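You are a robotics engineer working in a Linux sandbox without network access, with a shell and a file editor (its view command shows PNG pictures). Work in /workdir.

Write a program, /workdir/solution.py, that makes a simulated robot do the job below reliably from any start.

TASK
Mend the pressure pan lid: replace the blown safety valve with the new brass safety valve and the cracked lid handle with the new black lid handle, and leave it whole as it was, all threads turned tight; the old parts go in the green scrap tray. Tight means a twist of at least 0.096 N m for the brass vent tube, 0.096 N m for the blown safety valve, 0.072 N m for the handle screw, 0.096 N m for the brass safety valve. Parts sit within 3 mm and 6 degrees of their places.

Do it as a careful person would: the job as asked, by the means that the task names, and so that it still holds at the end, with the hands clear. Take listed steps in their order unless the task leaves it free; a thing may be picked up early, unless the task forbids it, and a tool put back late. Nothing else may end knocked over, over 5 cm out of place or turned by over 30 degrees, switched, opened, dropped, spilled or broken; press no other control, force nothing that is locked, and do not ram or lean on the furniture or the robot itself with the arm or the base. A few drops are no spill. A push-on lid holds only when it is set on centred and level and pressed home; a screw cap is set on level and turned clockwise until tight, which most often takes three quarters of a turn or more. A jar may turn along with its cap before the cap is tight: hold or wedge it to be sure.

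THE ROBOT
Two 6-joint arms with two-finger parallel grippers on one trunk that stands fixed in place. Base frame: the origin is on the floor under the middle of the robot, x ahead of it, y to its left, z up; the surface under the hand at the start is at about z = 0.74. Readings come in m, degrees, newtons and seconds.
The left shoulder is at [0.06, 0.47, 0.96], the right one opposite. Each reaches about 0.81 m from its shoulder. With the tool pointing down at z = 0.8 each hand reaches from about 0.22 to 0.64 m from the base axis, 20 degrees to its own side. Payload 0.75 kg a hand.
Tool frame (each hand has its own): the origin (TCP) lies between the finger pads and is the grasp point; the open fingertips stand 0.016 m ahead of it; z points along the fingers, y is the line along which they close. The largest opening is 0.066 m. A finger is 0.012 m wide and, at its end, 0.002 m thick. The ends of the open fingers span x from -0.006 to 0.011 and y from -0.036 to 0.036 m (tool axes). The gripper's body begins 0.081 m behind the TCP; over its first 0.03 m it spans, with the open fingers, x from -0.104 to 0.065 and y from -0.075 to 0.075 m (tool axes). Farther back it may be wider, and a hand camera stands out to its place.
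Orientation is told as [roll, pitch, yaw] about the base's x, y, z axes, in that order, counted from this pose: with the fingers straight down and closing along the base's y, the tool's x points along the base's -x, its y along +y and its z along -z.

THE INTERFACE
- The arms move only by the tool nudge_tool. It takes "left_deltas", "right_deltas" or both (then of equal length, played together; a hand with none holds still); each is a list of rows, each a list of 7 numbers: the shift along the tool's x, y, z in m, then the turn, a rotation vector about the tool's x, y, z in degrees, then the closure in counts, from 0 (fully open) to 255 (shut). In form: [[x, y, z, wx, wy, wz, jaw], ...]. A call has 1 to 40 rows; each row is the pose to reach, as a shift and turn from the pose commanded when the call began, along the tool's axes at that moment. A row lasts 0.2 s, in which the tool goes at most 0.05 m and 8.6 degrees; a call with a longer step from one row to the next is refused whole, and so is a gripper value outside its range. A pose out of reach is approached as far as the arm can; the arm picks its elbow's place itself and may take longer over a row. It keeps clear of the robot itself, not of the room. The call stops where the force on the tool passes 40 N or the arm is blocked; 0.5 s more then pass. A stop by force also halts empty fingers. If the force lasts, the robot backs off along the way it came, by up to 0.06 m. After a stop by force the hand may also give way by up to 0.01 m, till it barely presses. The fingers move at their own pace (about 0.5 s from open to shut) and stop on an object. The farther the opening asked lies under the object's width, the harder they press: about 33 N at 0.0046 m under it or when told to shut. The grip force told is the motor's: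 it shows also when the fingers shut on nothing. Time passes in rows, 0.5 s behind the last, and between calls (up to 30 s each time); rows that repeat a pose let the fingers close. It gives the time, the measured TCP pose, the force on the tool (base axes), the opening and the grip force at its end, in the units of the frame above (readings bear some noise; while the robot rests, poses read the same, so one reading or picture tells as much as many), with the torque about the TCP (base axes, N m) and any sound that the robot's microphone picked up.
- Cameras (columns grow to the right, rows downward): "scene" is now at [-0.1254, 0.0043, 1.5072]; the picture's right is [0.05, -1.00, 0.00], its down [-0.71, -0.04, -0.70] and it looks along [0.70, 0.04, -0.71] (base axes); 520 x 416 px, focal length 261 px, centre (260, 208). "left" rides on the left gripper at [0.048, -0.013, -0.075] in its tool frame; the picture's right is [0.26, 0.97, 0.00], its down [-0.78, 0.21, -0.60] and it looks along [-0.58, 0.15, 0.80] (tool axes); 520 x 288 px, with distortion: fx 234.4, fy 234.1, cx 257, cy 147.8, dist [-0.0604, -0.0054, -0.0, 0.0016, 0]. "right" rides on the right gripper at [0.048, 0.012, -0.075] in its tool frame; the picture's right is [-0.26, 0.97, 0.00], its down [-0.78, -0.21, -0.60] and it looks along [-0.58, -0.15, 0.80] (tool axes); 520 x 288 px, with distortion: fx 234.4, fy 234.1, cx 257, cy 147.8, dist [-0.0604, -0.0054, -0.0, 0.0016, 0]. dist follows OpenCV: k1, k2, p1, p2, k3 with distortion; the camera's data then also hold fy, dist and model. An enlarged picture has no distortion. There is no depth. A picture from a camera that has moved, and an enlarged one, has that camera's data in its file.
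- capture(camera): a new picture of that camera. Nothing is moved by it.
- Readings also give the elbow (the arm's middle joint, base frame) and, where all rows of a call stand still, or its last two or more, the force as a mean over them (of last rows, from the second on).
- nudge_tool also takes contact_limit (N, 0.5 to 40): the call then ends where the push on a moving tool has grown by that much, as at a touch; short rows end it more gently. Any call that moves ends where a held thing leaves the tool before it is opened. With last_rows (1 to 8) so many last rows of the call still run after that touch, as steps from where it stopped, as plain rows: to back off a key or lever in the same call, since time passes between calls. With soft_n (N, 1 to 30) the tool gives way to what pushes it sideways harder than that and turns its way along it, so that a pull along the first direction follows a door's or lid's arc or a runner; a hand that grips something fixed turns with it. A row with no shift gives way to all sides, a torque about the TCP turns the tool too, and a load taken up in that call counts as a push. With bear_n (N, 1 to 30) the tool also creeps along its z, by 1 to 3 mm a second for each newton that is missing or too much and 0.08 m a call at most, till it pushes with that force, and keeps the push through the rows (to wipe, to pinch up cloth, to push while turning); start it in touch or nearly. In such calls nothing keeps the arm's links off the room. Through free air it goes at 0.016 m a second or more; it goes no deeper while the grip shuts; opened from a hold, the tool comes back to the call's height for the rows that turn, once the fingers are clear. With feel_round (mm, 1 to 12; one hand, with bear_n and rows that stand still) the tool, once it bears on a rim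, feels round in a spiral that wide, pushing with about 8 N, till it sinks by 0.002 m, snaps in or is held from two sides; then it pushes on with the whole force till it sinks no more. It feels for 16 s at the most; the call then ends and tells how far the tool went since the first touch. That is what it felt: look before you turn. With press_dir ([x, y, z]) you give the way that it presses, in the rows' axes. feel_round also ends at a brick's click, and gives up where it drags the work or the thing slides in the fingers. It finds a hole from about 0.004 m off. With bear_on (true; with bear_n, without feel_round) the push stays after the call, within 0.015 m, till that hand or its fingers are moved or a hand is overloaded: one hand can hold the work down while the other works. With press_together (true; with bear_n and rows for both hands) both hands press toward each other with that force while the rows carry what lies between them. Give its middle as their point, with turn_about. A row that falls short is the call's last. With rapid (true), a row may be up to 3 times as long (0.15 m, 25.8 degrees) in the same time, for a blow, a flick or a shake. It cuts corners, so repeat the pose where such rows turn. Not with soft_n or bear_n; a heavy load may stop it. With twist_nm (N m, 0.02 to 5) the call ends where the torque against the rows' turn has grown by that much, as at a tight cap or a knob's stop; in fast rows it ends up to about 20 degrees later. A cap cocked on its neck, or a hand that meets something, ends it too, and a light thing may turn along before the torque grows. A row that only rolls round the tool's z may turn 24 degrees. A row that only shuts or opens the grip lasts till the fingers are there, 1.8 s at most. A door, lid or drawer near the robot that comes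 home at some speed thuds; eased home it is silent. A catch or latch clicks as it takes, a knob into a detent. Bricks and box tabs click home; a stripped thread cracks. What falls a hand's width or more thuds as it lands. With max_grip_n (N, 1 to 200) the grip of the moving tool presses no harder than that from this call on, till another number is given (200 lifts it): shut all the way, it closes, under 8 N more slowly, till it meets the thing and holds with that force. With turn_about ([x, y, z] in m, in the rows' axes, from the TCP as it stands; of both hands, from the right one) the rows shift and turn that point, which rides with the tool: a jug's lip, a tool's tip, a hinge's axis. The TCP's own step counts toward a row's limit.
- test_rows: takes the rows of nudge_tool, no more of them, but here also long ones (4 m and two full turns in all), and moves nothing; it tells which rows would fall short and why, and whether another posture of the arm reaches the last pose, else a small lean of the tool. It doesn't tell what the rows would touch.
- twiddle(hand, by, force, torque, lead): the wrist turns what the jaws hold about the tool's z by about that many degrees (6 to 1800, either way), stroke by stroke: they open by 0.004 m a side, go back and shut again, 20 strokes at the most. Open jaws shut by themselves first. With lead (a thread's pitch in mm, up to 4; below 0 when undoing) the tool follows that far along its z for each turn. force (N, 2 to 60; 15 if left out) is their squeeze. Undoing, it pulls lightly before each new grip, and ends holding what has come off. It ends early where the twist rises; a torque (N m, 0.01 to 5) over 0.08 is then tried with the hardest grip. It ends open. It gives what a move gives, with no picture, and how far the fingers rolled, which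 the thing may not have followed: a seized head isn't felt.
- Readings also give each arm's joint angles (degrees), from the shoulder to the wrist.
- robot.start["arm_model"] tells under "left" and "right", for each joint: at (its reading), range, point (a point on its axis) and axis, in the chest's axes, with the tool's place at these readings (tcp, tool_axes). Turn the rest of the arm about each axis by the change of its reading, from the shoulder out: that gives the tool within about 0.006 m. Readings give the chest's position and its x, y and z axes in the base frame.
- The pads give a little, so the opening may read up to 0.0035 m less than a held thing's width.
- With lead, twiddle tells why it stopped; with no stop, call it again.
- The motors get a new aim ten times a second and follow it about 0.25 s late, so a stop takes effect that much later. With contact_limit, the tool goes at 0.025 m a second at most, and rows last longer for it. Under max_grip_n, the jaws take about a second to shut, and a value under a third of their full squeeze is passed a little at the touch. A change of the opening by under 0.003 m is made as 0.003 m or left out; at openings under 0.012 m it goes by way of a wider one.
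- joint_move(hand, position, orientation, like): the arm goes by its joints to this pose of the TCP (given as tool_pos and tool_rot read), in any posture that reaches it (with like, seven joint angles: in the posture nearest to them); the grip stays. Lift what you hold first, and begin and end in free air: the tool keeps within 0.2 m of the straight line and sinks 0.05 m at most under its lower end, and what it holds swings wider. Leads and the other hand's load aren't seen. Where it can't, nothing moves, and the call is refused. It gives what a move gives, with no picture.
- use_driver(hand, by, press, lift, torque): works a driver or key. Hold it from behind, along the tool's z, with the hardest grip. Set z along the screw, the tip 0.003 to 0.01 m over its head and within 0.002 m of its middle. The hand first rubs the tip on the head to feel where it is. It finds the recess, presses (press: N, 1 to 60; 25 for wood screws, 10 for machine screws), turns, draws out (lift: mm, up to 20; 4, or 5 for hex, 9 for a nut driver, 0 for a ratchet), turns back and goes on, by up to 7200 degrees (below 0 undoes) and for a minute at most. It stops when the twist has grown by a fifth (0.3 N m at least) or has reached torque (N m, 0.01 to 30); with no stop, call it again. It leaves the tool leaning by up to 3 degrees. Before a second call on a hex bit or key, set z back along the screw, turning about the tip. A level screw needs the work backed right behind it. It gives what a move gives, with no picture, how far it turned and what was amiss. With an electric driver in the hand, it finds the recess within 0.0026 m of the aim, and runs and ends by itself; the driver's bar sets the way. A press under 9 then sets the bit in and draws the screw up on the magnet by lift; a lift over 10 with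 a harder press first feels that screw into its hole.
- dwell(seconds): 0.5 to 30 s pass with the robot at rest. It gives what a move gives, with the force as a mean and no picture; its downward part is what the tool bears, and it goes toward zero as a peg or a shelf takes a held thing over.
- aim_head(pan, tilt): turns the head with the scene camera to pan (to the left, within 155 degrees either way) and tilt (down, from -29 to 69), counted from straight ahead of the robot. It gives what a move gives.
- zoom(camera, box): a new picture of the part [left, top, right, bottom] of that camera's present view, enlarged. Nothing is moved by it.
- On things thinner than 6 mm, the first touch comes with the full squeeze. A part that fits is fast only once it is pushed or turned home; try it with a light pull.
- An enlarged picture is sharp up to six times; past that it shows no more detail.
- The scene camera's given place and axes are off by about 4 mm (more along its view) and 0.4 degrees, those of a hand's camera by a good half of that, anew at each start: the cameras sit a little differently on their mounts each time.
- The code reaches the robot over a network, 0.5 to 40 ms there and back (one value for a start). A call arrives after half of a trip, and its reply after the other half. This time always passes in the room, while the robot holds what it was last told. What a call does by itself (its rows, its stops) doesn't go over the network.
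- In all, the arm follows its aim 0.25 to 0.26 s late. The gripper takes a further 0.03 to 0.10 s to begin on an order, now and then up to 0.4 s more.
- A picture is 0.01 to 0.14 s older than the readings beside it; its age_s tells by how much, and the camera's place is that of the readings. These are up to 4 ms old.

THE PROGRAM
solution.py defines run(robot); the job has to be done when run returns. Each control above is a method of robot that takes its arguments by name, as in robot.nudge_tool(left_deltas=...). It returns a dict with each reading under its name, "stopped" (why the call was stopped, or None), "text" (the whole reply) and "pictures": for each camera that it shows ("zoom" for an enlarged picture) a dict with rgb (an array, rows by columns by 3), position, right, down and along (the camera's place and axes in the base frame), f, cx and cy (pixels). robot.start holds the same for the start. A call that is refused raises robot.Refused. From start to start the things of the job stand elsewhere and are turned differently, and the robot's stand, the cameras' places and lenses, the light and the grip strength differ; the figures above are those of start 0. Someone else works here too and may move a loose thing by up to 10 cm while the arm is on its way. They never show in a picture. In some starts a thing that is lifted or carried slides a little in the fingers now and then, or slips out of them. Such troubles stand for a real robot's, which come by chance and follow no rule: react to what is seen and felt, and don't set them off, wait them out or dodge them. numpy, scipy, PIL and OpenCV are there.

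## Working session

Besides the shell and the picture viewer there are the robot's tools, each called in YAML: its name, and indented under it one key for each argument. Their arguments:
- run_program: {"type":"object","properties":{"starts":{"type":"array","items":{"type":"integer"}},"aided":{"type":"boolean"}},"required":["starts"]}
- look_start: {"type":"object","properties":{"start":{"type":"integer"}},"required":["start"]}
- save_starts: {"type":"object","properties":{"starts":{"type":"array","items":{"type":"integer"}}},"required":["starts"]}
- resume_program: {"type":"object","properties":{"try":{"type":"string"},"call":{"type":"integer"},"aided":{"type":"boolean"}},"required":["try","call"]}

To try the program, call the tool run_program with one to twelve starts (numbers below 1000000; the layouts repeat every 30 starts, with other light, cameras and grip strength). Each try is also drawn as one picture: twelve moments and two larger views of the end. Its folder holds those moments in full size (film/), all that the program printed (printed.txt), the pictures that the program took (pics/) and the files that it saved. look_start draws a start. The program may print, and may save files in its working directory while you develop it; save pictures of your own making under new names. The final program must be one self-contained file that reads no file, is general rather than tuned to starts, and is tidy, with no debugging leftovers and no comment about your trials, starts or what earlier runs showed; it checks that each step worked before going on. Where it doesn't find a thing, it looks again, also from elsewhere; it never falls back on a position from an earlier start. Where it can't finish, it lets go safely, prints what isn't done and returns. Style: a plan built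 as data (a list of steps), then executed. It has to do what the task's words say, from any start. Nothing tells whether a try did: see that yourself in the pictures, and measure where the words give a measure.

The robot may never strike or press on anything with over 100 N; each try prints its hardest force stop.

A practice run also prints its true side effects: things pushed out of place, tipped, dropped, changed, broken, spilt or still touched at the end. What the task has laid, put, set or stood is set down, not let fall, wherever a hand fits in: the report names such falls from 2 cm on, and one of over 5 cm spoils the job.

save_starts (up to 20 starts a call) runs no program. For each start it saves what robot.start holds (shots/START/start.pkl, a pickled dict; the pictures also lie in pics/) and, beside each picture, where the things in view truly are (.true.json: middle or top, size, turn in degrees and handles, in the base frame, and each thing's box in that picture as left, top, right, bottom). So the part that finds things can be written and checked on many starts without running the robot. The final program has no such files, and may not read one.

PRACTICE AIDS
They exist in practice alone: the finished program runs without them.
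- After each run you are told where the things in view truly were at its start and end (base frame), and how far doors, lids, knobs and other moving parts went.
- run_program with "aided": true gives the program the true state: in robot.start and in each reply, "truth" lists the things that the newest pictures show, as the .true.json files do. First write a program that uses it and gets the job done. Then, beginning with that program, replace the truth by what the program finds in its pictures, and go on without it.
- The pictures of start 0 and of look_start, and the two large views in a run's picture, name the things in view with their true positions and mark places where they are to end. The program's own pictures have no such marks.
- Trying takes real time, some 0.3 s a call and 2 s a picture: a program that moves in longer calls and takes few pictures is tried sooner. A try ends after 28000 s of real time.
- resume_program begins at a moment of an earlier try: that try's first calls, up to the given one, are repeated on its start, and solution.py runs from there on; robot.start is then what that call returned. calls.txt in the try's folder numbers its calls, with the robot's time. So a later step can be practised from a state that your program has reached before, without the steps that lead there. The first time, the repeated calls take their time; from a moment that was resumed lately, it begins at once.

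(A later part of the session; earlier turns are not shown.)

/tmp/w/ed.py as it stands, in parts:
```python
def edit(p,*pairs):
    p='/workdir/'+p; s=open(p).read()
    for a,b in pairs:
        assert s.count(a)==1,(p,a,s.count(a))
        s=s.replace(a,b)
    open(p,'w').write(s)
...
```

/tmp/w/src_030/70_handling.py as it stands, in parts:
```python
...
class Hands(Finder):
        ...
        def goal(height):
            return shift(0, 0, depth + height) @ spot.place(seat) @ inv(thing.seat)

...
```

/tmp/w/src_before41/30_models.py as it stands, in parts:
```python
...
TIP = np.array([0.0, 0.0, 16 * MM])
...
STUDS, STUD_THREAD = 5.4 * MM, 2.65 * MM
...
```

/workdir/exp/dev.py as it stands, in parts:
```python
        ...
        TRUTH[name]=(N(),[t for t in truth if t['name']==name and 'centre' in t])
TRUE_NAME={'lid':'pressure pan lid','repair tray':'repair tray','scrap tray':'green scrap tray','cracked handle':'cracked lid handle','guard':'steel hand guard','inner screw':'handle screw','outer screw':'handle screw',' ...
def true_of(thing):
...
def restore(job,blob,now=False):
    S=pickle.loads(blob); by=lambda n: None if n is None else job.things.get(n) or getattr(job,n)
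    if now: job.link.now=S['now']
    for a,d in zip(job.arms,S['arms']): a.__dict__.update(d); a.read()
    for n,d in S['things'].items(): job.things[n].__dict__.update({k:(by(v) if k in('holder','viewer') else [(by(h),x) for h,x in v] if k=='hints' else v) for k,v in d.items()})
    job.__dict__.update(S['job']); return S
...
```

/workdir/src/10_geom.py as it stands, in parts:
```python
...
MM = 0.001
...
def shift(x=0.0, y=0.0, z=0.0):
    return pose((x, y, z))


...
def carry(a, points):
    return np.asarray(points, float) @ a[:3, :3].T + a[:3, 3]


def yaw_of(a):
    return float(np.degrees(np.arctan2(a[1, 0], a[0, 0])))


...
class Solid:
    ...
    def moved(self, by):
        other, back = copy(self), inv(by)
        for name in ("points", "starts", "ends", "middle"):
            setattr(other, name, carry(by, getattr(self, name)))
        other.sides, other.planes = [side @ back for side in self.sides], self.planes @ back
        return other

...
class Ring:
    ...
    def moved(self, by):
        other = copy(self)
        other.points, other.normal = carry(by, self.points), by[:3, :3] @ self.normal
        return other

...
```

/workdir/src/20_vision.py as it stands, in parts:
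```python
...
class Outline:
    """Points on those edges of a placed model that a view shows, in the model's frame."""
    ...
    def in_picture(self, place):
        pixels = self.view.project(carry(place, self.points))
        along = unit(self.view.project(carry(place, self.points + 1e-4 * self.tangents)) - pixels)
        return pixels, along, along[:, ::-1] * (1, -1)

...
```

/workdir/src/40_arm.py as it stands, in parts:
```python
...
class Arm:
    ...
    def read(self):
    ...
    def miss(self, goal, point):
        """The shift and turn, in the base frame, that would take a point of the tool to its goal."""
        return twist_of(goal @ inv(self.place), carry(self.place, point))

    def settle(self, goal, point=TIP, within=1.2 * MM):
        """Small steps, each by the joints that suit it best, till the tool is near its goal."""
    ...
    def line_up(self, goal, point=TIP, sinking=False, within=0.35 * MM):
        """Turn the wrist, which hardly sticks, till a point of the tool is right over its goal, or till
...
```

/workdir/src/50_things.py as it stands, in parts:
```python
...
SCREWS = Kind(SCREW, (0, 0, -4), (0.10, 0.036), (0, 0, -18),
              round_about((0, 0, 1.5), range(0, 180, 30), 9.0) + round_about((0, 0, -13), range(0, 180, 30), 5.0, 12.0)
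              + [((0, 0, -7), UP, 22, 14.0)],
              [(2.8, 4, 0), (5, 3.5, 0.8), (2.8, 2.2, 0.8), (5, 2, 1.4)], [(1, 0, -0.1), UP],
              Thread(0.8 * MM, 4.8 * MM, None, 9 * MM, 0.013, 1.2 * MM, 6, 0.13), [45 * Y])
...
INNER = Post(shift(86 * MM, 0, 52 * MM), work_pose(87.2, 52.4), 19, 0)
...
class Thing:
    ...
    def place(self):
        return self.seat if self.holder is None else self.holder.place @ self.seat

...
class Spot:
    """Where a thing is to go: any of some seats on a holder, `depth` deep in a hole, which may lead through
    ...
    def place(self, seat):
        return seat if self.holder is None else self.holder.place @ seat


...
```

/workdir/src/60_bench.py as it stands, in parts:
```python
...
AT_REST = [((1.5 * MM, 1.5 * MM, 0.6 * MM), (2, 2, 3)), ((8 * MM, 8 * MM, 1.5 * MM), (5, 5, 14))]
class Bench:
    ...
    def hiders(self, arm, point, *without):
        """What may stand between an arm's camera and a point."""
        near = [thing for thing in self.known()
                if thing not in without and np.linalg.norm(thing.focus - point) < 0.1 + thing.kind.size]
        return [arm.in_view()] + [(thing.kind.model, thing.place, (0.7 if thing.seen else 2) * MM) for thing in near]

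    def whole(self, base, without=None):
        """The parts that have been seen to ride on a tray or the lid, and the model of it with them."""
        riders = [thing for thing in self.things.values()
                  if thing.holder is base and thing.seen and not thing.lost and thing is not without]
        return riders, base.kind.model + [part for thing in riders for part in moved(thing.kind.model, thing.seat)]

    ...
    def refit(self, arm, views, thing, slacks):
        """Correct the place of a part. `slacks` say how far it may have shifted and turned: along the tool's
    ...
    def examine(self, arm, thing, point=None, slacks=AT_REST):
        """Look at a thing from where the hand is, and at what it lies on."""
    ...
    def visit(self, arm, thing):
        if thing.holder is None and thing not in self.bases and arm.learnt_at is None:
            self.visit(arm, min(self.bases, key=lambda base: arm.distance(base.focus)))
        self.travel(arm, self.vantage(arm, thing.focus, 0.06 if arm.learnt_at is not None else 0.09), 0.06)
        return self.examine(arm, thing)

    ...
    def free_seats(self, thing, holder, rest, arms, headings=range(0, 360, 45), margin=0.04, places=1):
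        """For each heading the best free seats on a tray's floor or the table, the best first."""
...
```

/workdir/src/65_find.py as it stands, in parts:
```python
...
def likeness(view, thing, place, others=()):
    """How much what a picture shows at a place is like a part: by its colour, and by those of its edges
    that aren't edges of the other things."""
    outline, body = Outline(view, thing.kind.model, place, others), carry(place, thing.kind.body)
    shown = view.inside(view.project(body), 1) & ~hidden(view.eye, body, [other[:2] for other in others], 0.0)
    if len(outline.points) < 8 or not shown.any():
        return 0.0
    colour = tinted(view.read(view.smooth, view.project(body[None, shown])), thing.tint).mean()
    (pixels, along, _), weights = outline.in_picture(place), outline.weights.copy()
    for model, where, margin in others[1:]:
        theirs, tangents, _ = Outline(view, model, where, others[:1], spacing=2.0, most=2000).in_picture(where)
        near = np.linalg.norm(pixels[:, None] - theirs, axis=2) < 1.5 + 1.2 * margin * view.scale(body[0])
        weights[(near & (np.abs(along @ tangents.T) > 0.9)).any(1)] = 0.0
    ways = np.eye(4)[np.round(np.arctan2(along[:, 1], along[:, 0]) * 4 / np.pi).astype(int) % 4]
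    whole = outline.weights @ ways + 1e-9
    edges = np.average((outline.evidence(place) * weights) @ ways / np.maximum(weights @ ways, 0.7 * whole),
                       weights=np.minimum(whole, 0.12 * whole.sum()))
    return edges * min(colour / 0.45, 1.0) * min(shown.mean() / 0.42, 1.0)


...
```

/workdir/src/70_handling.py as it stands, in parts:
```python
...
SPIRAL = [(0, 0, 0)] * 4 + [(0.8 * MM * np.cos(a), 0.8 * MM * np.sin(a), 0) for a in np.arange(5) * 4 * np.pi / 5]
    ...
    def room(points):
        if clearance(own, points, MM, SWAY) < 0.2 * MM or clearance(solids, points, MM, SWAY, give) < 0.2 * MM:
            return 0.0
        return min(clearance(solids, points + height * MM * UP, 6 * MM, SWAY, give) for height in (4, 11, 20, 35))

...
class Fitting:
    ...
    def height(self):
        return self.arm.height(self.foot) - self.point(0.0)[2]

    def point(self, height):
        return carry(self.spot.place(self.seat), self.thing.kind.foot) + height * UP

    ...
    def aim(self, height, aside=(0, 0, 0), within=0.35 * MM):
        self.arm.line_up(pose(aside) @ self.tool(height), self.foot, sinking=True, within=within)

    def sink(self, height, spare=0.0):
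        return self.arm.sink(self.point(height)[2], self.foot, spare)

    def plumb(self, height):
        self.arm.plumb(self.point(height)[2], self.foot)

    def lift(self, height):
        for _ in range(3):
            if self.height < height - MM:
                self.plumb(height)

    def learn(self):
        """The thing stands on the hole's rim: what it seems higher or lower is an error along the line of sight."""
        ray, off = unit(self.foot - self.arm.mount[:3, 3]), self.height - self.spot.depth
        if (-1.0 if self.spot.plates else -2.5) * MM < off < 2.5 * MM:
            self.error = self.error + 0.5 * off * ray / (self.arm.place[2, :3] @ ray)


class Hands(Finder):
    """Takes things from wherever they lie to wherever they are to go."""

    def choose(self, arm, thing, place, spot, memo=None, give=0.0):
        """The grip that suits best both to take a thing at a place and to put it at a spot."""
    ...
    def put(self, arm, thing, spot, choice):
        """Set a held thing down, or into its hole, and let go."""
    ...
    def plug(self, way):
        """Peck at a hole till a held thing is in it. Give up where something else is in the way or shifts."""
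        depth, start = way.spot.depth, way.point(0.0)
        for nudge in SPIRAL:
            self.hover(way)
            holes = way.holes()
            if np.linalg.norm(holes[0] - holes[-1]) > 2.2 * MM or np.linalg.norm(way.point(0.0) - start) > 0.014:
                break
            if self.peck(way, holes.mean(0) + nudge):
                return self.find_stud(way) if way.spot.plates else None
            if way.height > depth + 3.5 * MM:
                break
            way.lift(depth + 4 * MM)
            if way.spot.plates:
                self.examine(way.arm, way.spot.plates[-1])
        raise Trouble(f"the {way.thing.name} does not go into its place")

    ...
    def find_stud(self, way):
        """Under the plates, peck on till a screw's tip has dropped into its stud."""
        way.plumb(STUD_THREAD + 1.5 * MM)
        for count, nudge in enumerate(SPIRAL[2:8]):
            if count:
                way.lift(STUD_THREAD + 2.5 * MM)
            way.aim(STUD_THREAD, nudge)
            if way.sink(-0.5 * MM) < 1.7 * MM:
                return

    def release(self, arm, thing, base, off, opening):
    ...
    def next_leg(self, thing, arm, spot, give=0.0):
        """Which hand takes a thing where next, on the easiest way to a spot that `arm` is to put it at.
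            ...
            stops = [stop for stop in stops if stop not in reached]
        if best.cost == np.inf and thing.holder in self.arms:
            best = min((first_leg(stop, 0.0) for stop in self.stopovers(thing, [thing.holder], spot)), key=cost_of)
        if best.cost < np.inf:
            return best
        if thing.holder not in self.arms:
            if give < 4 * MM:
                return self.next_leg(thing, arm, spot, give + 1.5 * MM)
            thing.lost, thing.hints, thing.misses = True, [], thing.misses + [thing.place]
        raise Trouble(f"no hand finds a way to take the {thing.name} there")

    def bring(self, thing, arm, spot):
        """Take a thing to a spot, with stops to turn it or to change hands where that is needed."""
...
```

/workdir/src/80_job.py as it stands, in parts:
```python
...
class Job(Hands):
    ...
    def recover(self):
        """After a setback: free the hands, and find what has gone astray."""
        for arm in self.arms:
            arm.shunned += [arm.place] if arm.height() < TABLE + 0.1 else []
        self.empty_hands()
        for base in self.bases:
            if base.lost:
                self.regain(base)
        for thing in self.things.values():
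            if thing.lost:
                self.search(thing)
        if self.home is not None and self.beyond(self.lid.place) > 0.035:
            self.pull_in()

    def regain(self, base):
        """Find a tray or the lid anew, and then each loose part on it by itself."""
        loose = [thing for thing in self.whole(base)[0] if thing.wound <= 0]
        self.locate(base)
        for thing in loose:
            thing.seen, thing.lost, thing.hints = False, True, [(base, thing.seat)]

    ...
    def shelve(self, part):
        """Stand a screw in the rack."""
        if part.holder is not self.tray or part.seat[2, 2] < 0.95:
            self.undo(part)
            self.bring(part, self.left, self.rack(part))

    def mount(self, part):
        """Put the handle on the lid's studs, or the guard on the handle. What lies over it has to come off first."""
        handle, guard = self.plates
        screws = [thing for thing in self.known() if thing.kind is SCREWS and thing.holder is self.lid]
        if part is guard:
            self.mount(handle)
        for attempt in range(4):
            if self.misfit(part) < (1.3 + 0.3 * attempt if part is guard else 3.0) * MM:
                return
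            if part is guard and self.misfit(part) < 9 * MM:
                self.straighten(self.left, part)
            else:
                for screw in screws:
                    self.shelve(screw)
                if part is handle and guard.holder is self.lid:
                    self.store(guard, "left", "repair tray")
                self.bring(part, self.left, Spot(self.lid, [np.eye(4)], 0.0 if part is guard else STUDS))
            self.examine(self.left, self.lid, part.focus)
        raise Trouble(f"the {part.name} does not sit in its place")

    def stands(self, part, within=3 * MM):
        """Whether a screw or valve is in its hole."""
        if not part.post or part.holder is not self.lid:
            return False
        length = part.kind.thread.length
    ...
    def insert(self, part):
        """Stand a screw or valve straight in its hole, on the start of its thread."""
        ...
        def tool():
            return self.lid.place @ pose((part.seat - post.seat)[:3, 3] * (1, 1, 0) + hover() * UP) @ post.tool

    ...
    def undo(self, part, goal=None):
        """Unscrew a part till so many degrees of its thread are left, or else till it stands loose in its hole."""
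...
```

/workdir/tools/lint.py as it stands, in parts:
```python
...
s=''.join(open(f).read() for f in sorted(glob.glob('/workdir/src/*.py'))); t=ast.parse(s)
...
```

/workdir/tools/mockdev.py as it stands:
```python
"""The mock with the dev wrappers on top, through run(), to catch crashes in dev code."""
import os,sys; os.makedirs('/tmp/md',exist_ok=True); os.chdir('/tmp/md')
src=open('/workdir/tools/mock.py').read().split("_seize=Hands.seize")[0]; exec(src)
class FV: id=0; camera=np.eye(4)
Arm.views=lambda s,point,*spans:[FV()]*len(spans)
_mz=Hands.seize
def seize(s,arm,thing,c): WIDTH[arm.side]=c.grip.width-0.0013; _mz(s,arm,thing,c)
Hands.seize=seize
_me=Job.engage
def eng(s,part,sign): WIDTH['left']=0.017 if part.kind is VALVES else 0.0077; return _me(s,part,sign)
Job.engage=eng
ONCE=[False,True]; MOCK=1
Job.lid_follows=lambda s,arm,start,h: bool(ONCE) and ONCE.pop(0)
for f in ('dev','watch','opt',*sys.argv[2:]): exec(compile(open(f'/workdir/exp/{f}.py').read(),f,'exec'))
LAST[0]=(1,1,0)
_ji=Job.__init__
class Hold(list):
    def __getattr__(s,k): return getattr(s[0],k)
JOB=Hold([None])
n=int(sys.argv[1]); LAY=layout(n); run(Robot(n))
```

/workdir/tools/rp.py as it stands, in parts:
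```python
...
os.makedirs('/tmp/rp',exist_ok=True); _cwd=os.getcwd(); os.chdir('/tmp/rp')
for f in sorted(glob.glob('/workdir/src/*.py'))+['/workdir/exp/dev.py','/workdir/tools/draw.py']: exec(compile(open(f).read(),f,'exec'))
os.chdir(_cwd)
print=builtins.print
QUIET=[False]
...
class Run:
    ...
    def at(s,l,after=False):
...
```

```bash
cd /workdir && cat > /tmp/w/e1.py <<'E'
exec(open('/tmp/w/ed.py').read())
edit('src/65_find.py',
('''    for model, where, margin in others[1:]:
        theirs, tangents, _ = Outline(view, model, where, others[:1], spacing=2.0, most=2000).in_picture(where)
''','''    covers = [*others[:1], *((model, where, -0.5 * MM) for model, where, _ in others[1:])]
    for model, where, margin in others[1:]:
        theirs, tangents, _ = Outline(view, model, where, covers, spacing=2.0, most=2000).in_picture(where)
'''))
edit('src/70_handling.py',
('''        for _ in range(3):
            arm.settle(shift(0, 0, over) @ tool())
            self.examine(arm, thing, slacks=slacks)
            if np.linalg.norm(arm.miss(tool(), TIP)[:2]) < 2.5 * MM:
                break
        self.descend(arm, tool())

    def descend(self, arm, goal):
        level = carry(goal, TIP)[2]
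        if arm.height() > level + 3 * MM:
            arm.line_up(goal, within=0.7 * MM)
            arm.plumb(level + 2 * MM)
        arm.line_up(goal, sinking=True)
        arm.sink(level)
''','''        for attempt in range(4):
            arm.settle(shift(0, 0, over) @ tool())
            self.examine(arm, thing, slacks=slacks)
            if attempt > 1 or np.linalg.norm(arm.miss(tool(), TIP)[:2]) < 2.5 * MM:
                if self.descend(arm, tool()) < 3.5 * MM or attempt == 3:
                    return
                arm.plumb(carry(tool(), TIP)[2] + over)

    def descend(self, arm, goal):
        """Lower the fingers to a goal. Gives how far above it they stay."""
        level = carry(goal, TIP)[2]
        for spare in (3 * MM, 4 * MM):
            if arm.height() > level + spare:
                arm.line_up(goal, within=0.7 * MM)
                arm.plumb(level + 2 * MM)
        arm.line_up(goal, sinking=True)
        return arm.sink(level)
'''),
('''        depth, start = way.spot.depth, way.point(0.0)
''','''        depth, start, misses = way.spot.depth, way.point(0.0), 0
'''),
('''                return self.find_stud(way) if way.spot.plates else None
            if way.height > depth + 3.5 * MM:
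                break
            way.lift(depth + 4 * MM)
''','''                if not way.spot.plates or self.find_stud(way):
                    return
                misses += 1
                way.lift(depth - 2 * MM)
            if way.height > depth + 3.5 * MM or misses == 2:
                break
            way.lift(depth + 4 * MM)
'''),
('''        """Under the plates, peck on till a screw's tip has dropped into its stud."""
        way.plumb(STUD_THREAD + 1.5 * MM)
        for count, nudge in enumerate(SPIRAL[2:8]):
            if count:
                way.lift(STUD_THREAD + 2.5 * MM)
            way.aim(STUD_THREAD, nudge)
            if way.sink(-0.5 * MM) < 1.7 * MM:
                return
''','''        """Under the plates, peck on till a screw's tip has dropped into its stud. Tells whether it may be let go.
        Pressed on the stud's rim it could jump, so one that keeps missing is in the end dropped from just above."""
        way.plumb(STUD_THREAD + 1.5 * MM)
        for nudge in SPIRAL[2:6]:
            way.aim(STUD_THREAD, nudge)
            if way.sink(-0.5 * MM) < 1.7 * MM:
                return True
            way.lift(STUD_THREAD + 2.5 * MM)
        way.thing.tries += 1
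        return way.thing.tries > 3
'''),
('''            thing.lost, thing.hints, thing.misses = True, [], thing.misses + [thing.place]
''','''            standing = thing.kind.thread and thing.holder and thing.seat[2, 2] > 0.97
            thing.lost, thing.hints = True, [(thing.holder, thing.seat)] if standing else []
            thing.misses.append(thing.place)
'''))
edit('src/80_job.py',
('''                self.regain(base)
        for thing in self.things.values():
''','''                self.regain(base)
        riders, guard = self.whole(self.lid)[0], self.plates[-1]
        if guard in riders and sum(thing.kind is SCREWS for thing in riders) < 2:
            self.visit(self.left, guard)
        for thing in self.things.values():
'''),
('''        """Stand a screw in the rack."""
        if part.holder is not self.tray or part.seat[2, 2] < 0.95:
            self.undo(part)
            self.bring(part, self.left, self.rack(part))
''','''        """Stand a screw in the rack. The new handle goes on the table first if it lies in the way there."""
        if part.holder is not self.tray or part.seat[2, 2] < 0.95:
            self.undo(part)
            rack, handle = self.rack(part), self.plates[0]
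            hole = carry(rack.place(rack.seats[0]), [part.kind.foot])
            if self.room(hole, moved(handle.kind.model, handle.place))[0] < 0.03:
                rest = max(handle.kind.rests, key=lambda rest: rest[2, :3] @ handle.place[2, :3])
                seats = self.free_seats(handle, None, rest, [self.left], margin=0.07, places=6)
                self.bring(handle, self.left, Spot(None, seats))
            self.bring(part, self.left, rack)
'''))
E
python3 /tmp/w/e1.py; python3 tools/lint.py; cat > /tmp/w/c8.py <<'E'
import sys; sys.path.insert(0,'/workdir/tools')
from rp import *
for nm,n,th in (('98',449,'outer screw'),('102',1311,'inner screw'),('103',1605,'inner screw')):
    R=Run('041_start'+nm); l=[l for l in R.looks if l['n']==n][-1]; arm,views=R.at(l,True); J=R.job; t=J.things[th]
    oth=J.hiders(arm,t.focus,t); t0=time.time()
    print(nm,[round(likeness(v,t,t.place,oth),2) for v in views],time.time()-t0)
    if nm=='98':
        g=J.things['guard']; print(J.refit(arm,views,g,AT_REST),yaw_of(g.seat))
        t.lost=True; l2=[l for l in R.looks if l['n']==428][-1]
        for th2,seat in (('inner screw',shift(0,0,4.8*MM)@INNER.seat),):
            arm,views=R.at(l,True); u=J.things[th2]; u.holder,u.seat=J.lid,seat; print('empty inner hole',[round(likeness(v,u,u.place,J.hiders(arm,u.focus,u)),2) for v in views])
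R=Run('041_start91'); job=R.job; restore(job,R.D['states']['t463'],True); QUIET[0]=True
part=job.things['inner screw']; part.lost=False; handle=job.plates[0]; rack=job.rack(part)
hole=carry(rack.place(rack.seats[0]),[part.kind.foot]); print(job.room(hole,moved(handle.kind.model,handle.place)))
rest=max(handle.kind.rests,key=lambda rest: rest[2,:3]@handle.place[2,:3]); t0=time.time()
seats=job.free_seats(handle,None,rest,[job.left],margin=0.07,places=6); print(len(seats),[(s[:2,3]*1e3).round().tolist() for s in seats[:5]])
leg=job.next_leg(handle,job.left,Spot(None,seats)); print(leg.cost,leg.arm.side,leg.choice.cost,carry(leg.choice.seat,handle.kind.middle),yaw_of(leg.choice.seat),len(leg.spot.seats),time.time()-t0)
handle.put(None,leg.choice.seat); print('then',job.next_leg(part,job.left,rack).cost, job.next_leg(handle,job.left,Spot(job.lid,[shift(0,0,0.06)],STUDS)).cost)
handle.holder,handle.seat=job.tray,shift(-144.4*MM,65.9*MM,4*MM); print(job.room(hole,moved(handle.kind.model,handle.place)))
E
python3 /tmp/w/c8.py | sed 's/np.float64//g'
```

```text
undefined set()
2518 lines; longest 120
98 [(0.69), (0.6)] 0.10343694686889648
  refit l guard 0.89 n434 w1 moved [-0.1 -2.7 -0.5  0.9  1.1 23. ] on lid [  6.6 -37.6   1.2] y20 t1 
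True 20.339266827205325
empty inner hole [(0.0), (0.06)]
102 [(0.1), (0.13)] 0.1269066333770752
103 [(0.56), (0.68)] 0.10831165313720703
[0.]
23 [[624.0, -45.0], [610.0, 16.0], [610.0, 284.0], [326.0, 525.0], [356.0, -45.0]]
0.4332651383179282 left 0.4332651383179282 [0.5 0.6 0.7] 0.0 23 3.359382390975952
then 0.6067466132847477 0.8573159684775652
[0.1]
```

```bash
cd /workdir && (python3 tools/mockdev.py 5 >/tmp/w/md.out 2>&1; tail -3 /tmp/w/md.out; grep 'BUG\|>>>' /tmp/md/log.txt | head; grep -c "" /tmp/md/log.txt; grep "STEP" /tmp/md/log.txt | tail -2)
```

```text
Setback in 'stand the inner screw in the rack': the inner screw is not free yet
left: [] real 55
#144 >>> Setback in 'stand the inner screw in the rack': the inner screw is not free yet
#732 >>> left: [] real 55
1179
#691 STEP 22 tighten the outer screw t 0.0 real 55
#726 STEP 23 slide the lid back t 0.0 real 55
```

```bash
cd /workdir && sed -n 1,60p src/10_geom.py; grep -n "#" src/*.py | grep -v -- "-----" | cut -c1-160; cat mk.sh
```

```text
"""Mends a pressure pan lid: a new safety valve and a new handle go on, the old ones into the scrap tray.

The things are found, and followed at every move, by fitting the edges of their models to the pictures.
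The fingers turn the screws and valves. PLAN, at the end, lists the steps."""

from collections import Counter, namedtuple
from contextlib import suppress
from copy import copy
from itertools import chain, islice, product
from operator import attrgetter

import cv2
import numpy as np
from scipy.linalg import block_diag
from scipy.spatial import ConvexHull
from scipy.spatial.transform import Rotation

MM = 0.001
TABLE = 0.74
X, Y, UP = np.eye(3)
DOWNWARD = np.diag([-1.0, 1.0, -1.0])


# ---------------------------------------------------------------- poses (4 x 4 matrices)

def turn(degrees):
    """Rotation matrix of a rotation vector in degrees."""
    return cv2.Rodrigues(np.radians(np.asarray(degrees, float)))[0]


def turn_of(rot):
    """Rotation vector in degrees of a rotation matrix."""
    axis = np.array([rot[2, 1] - rot[1, 2], rot[0, 2] - rot[2, 0], rot[1, 0] - rot[0, 1]]) / 2
    sine, cosine = np.sqrt(axis @ axis), (np.trace(rot) - 1) / 2
    if sine < 1e-6 and cosine < 0:
        return Rotation.from_matrix(rot).as_rotvec(degrees=True)
    return axis * np.degrees(np.arctan2(sine, cosine) / sine if sine > 0 else 1.0)


def pose(pos=(0, 0, 0), rot=None):
    out = np.eye(4)
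    out[:3, 3] = pos
    if rot is not None:
        out[:3, :3] = rot
    return out


def shift(x=0.0, y=0.0, z=0.0):
    return pose((x, y, z))


def spin(degrees):
    return pose(rot=turn((0, 0, degrees)))


def flat(x, y, z, yaw):
    return pose((x, y, z), turn((0, 0, yaw)))


def inv(a):
src/30_models.py:4:# Every part of the lid is drawn where it sits on the whole lid: origin on the table under the lid's
src/30_models.py:5:# middle, x along the handle. Screws and valves have their origin under the middle of the head.
#!/bin/bash
cat src/*.py exp/dev.py "$@" > solution.py; python3 -c "import ast;ast.parse(open('solution.py').read())"
python3 tools/dups.py
```

```bash
cd /workdir && cat src/*.py > solution.py && tar czf old/src_042.tgz src && python3 -m py_compile solution.py && wc solution.py && python3 tools/lint.py; grep -n "open(\|pickle\|truth\|import " solution.py | head -30
```

```text
  2517  16352 131442 solution.py
undefined set()
2518 lines; longest 120
6:from collections import Counter, namedtuple
7:from contextlib import suppress
8:from copy import copy
9:from itertools import chain, islice, product
10:from operator import attrgetter
12:import cv2
13:import numpy as np
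14:from scipy.linalg import block_diag
15:from scipy.spatial import ConvexHull
16:from scipy.spatial.transform import Rotation
```

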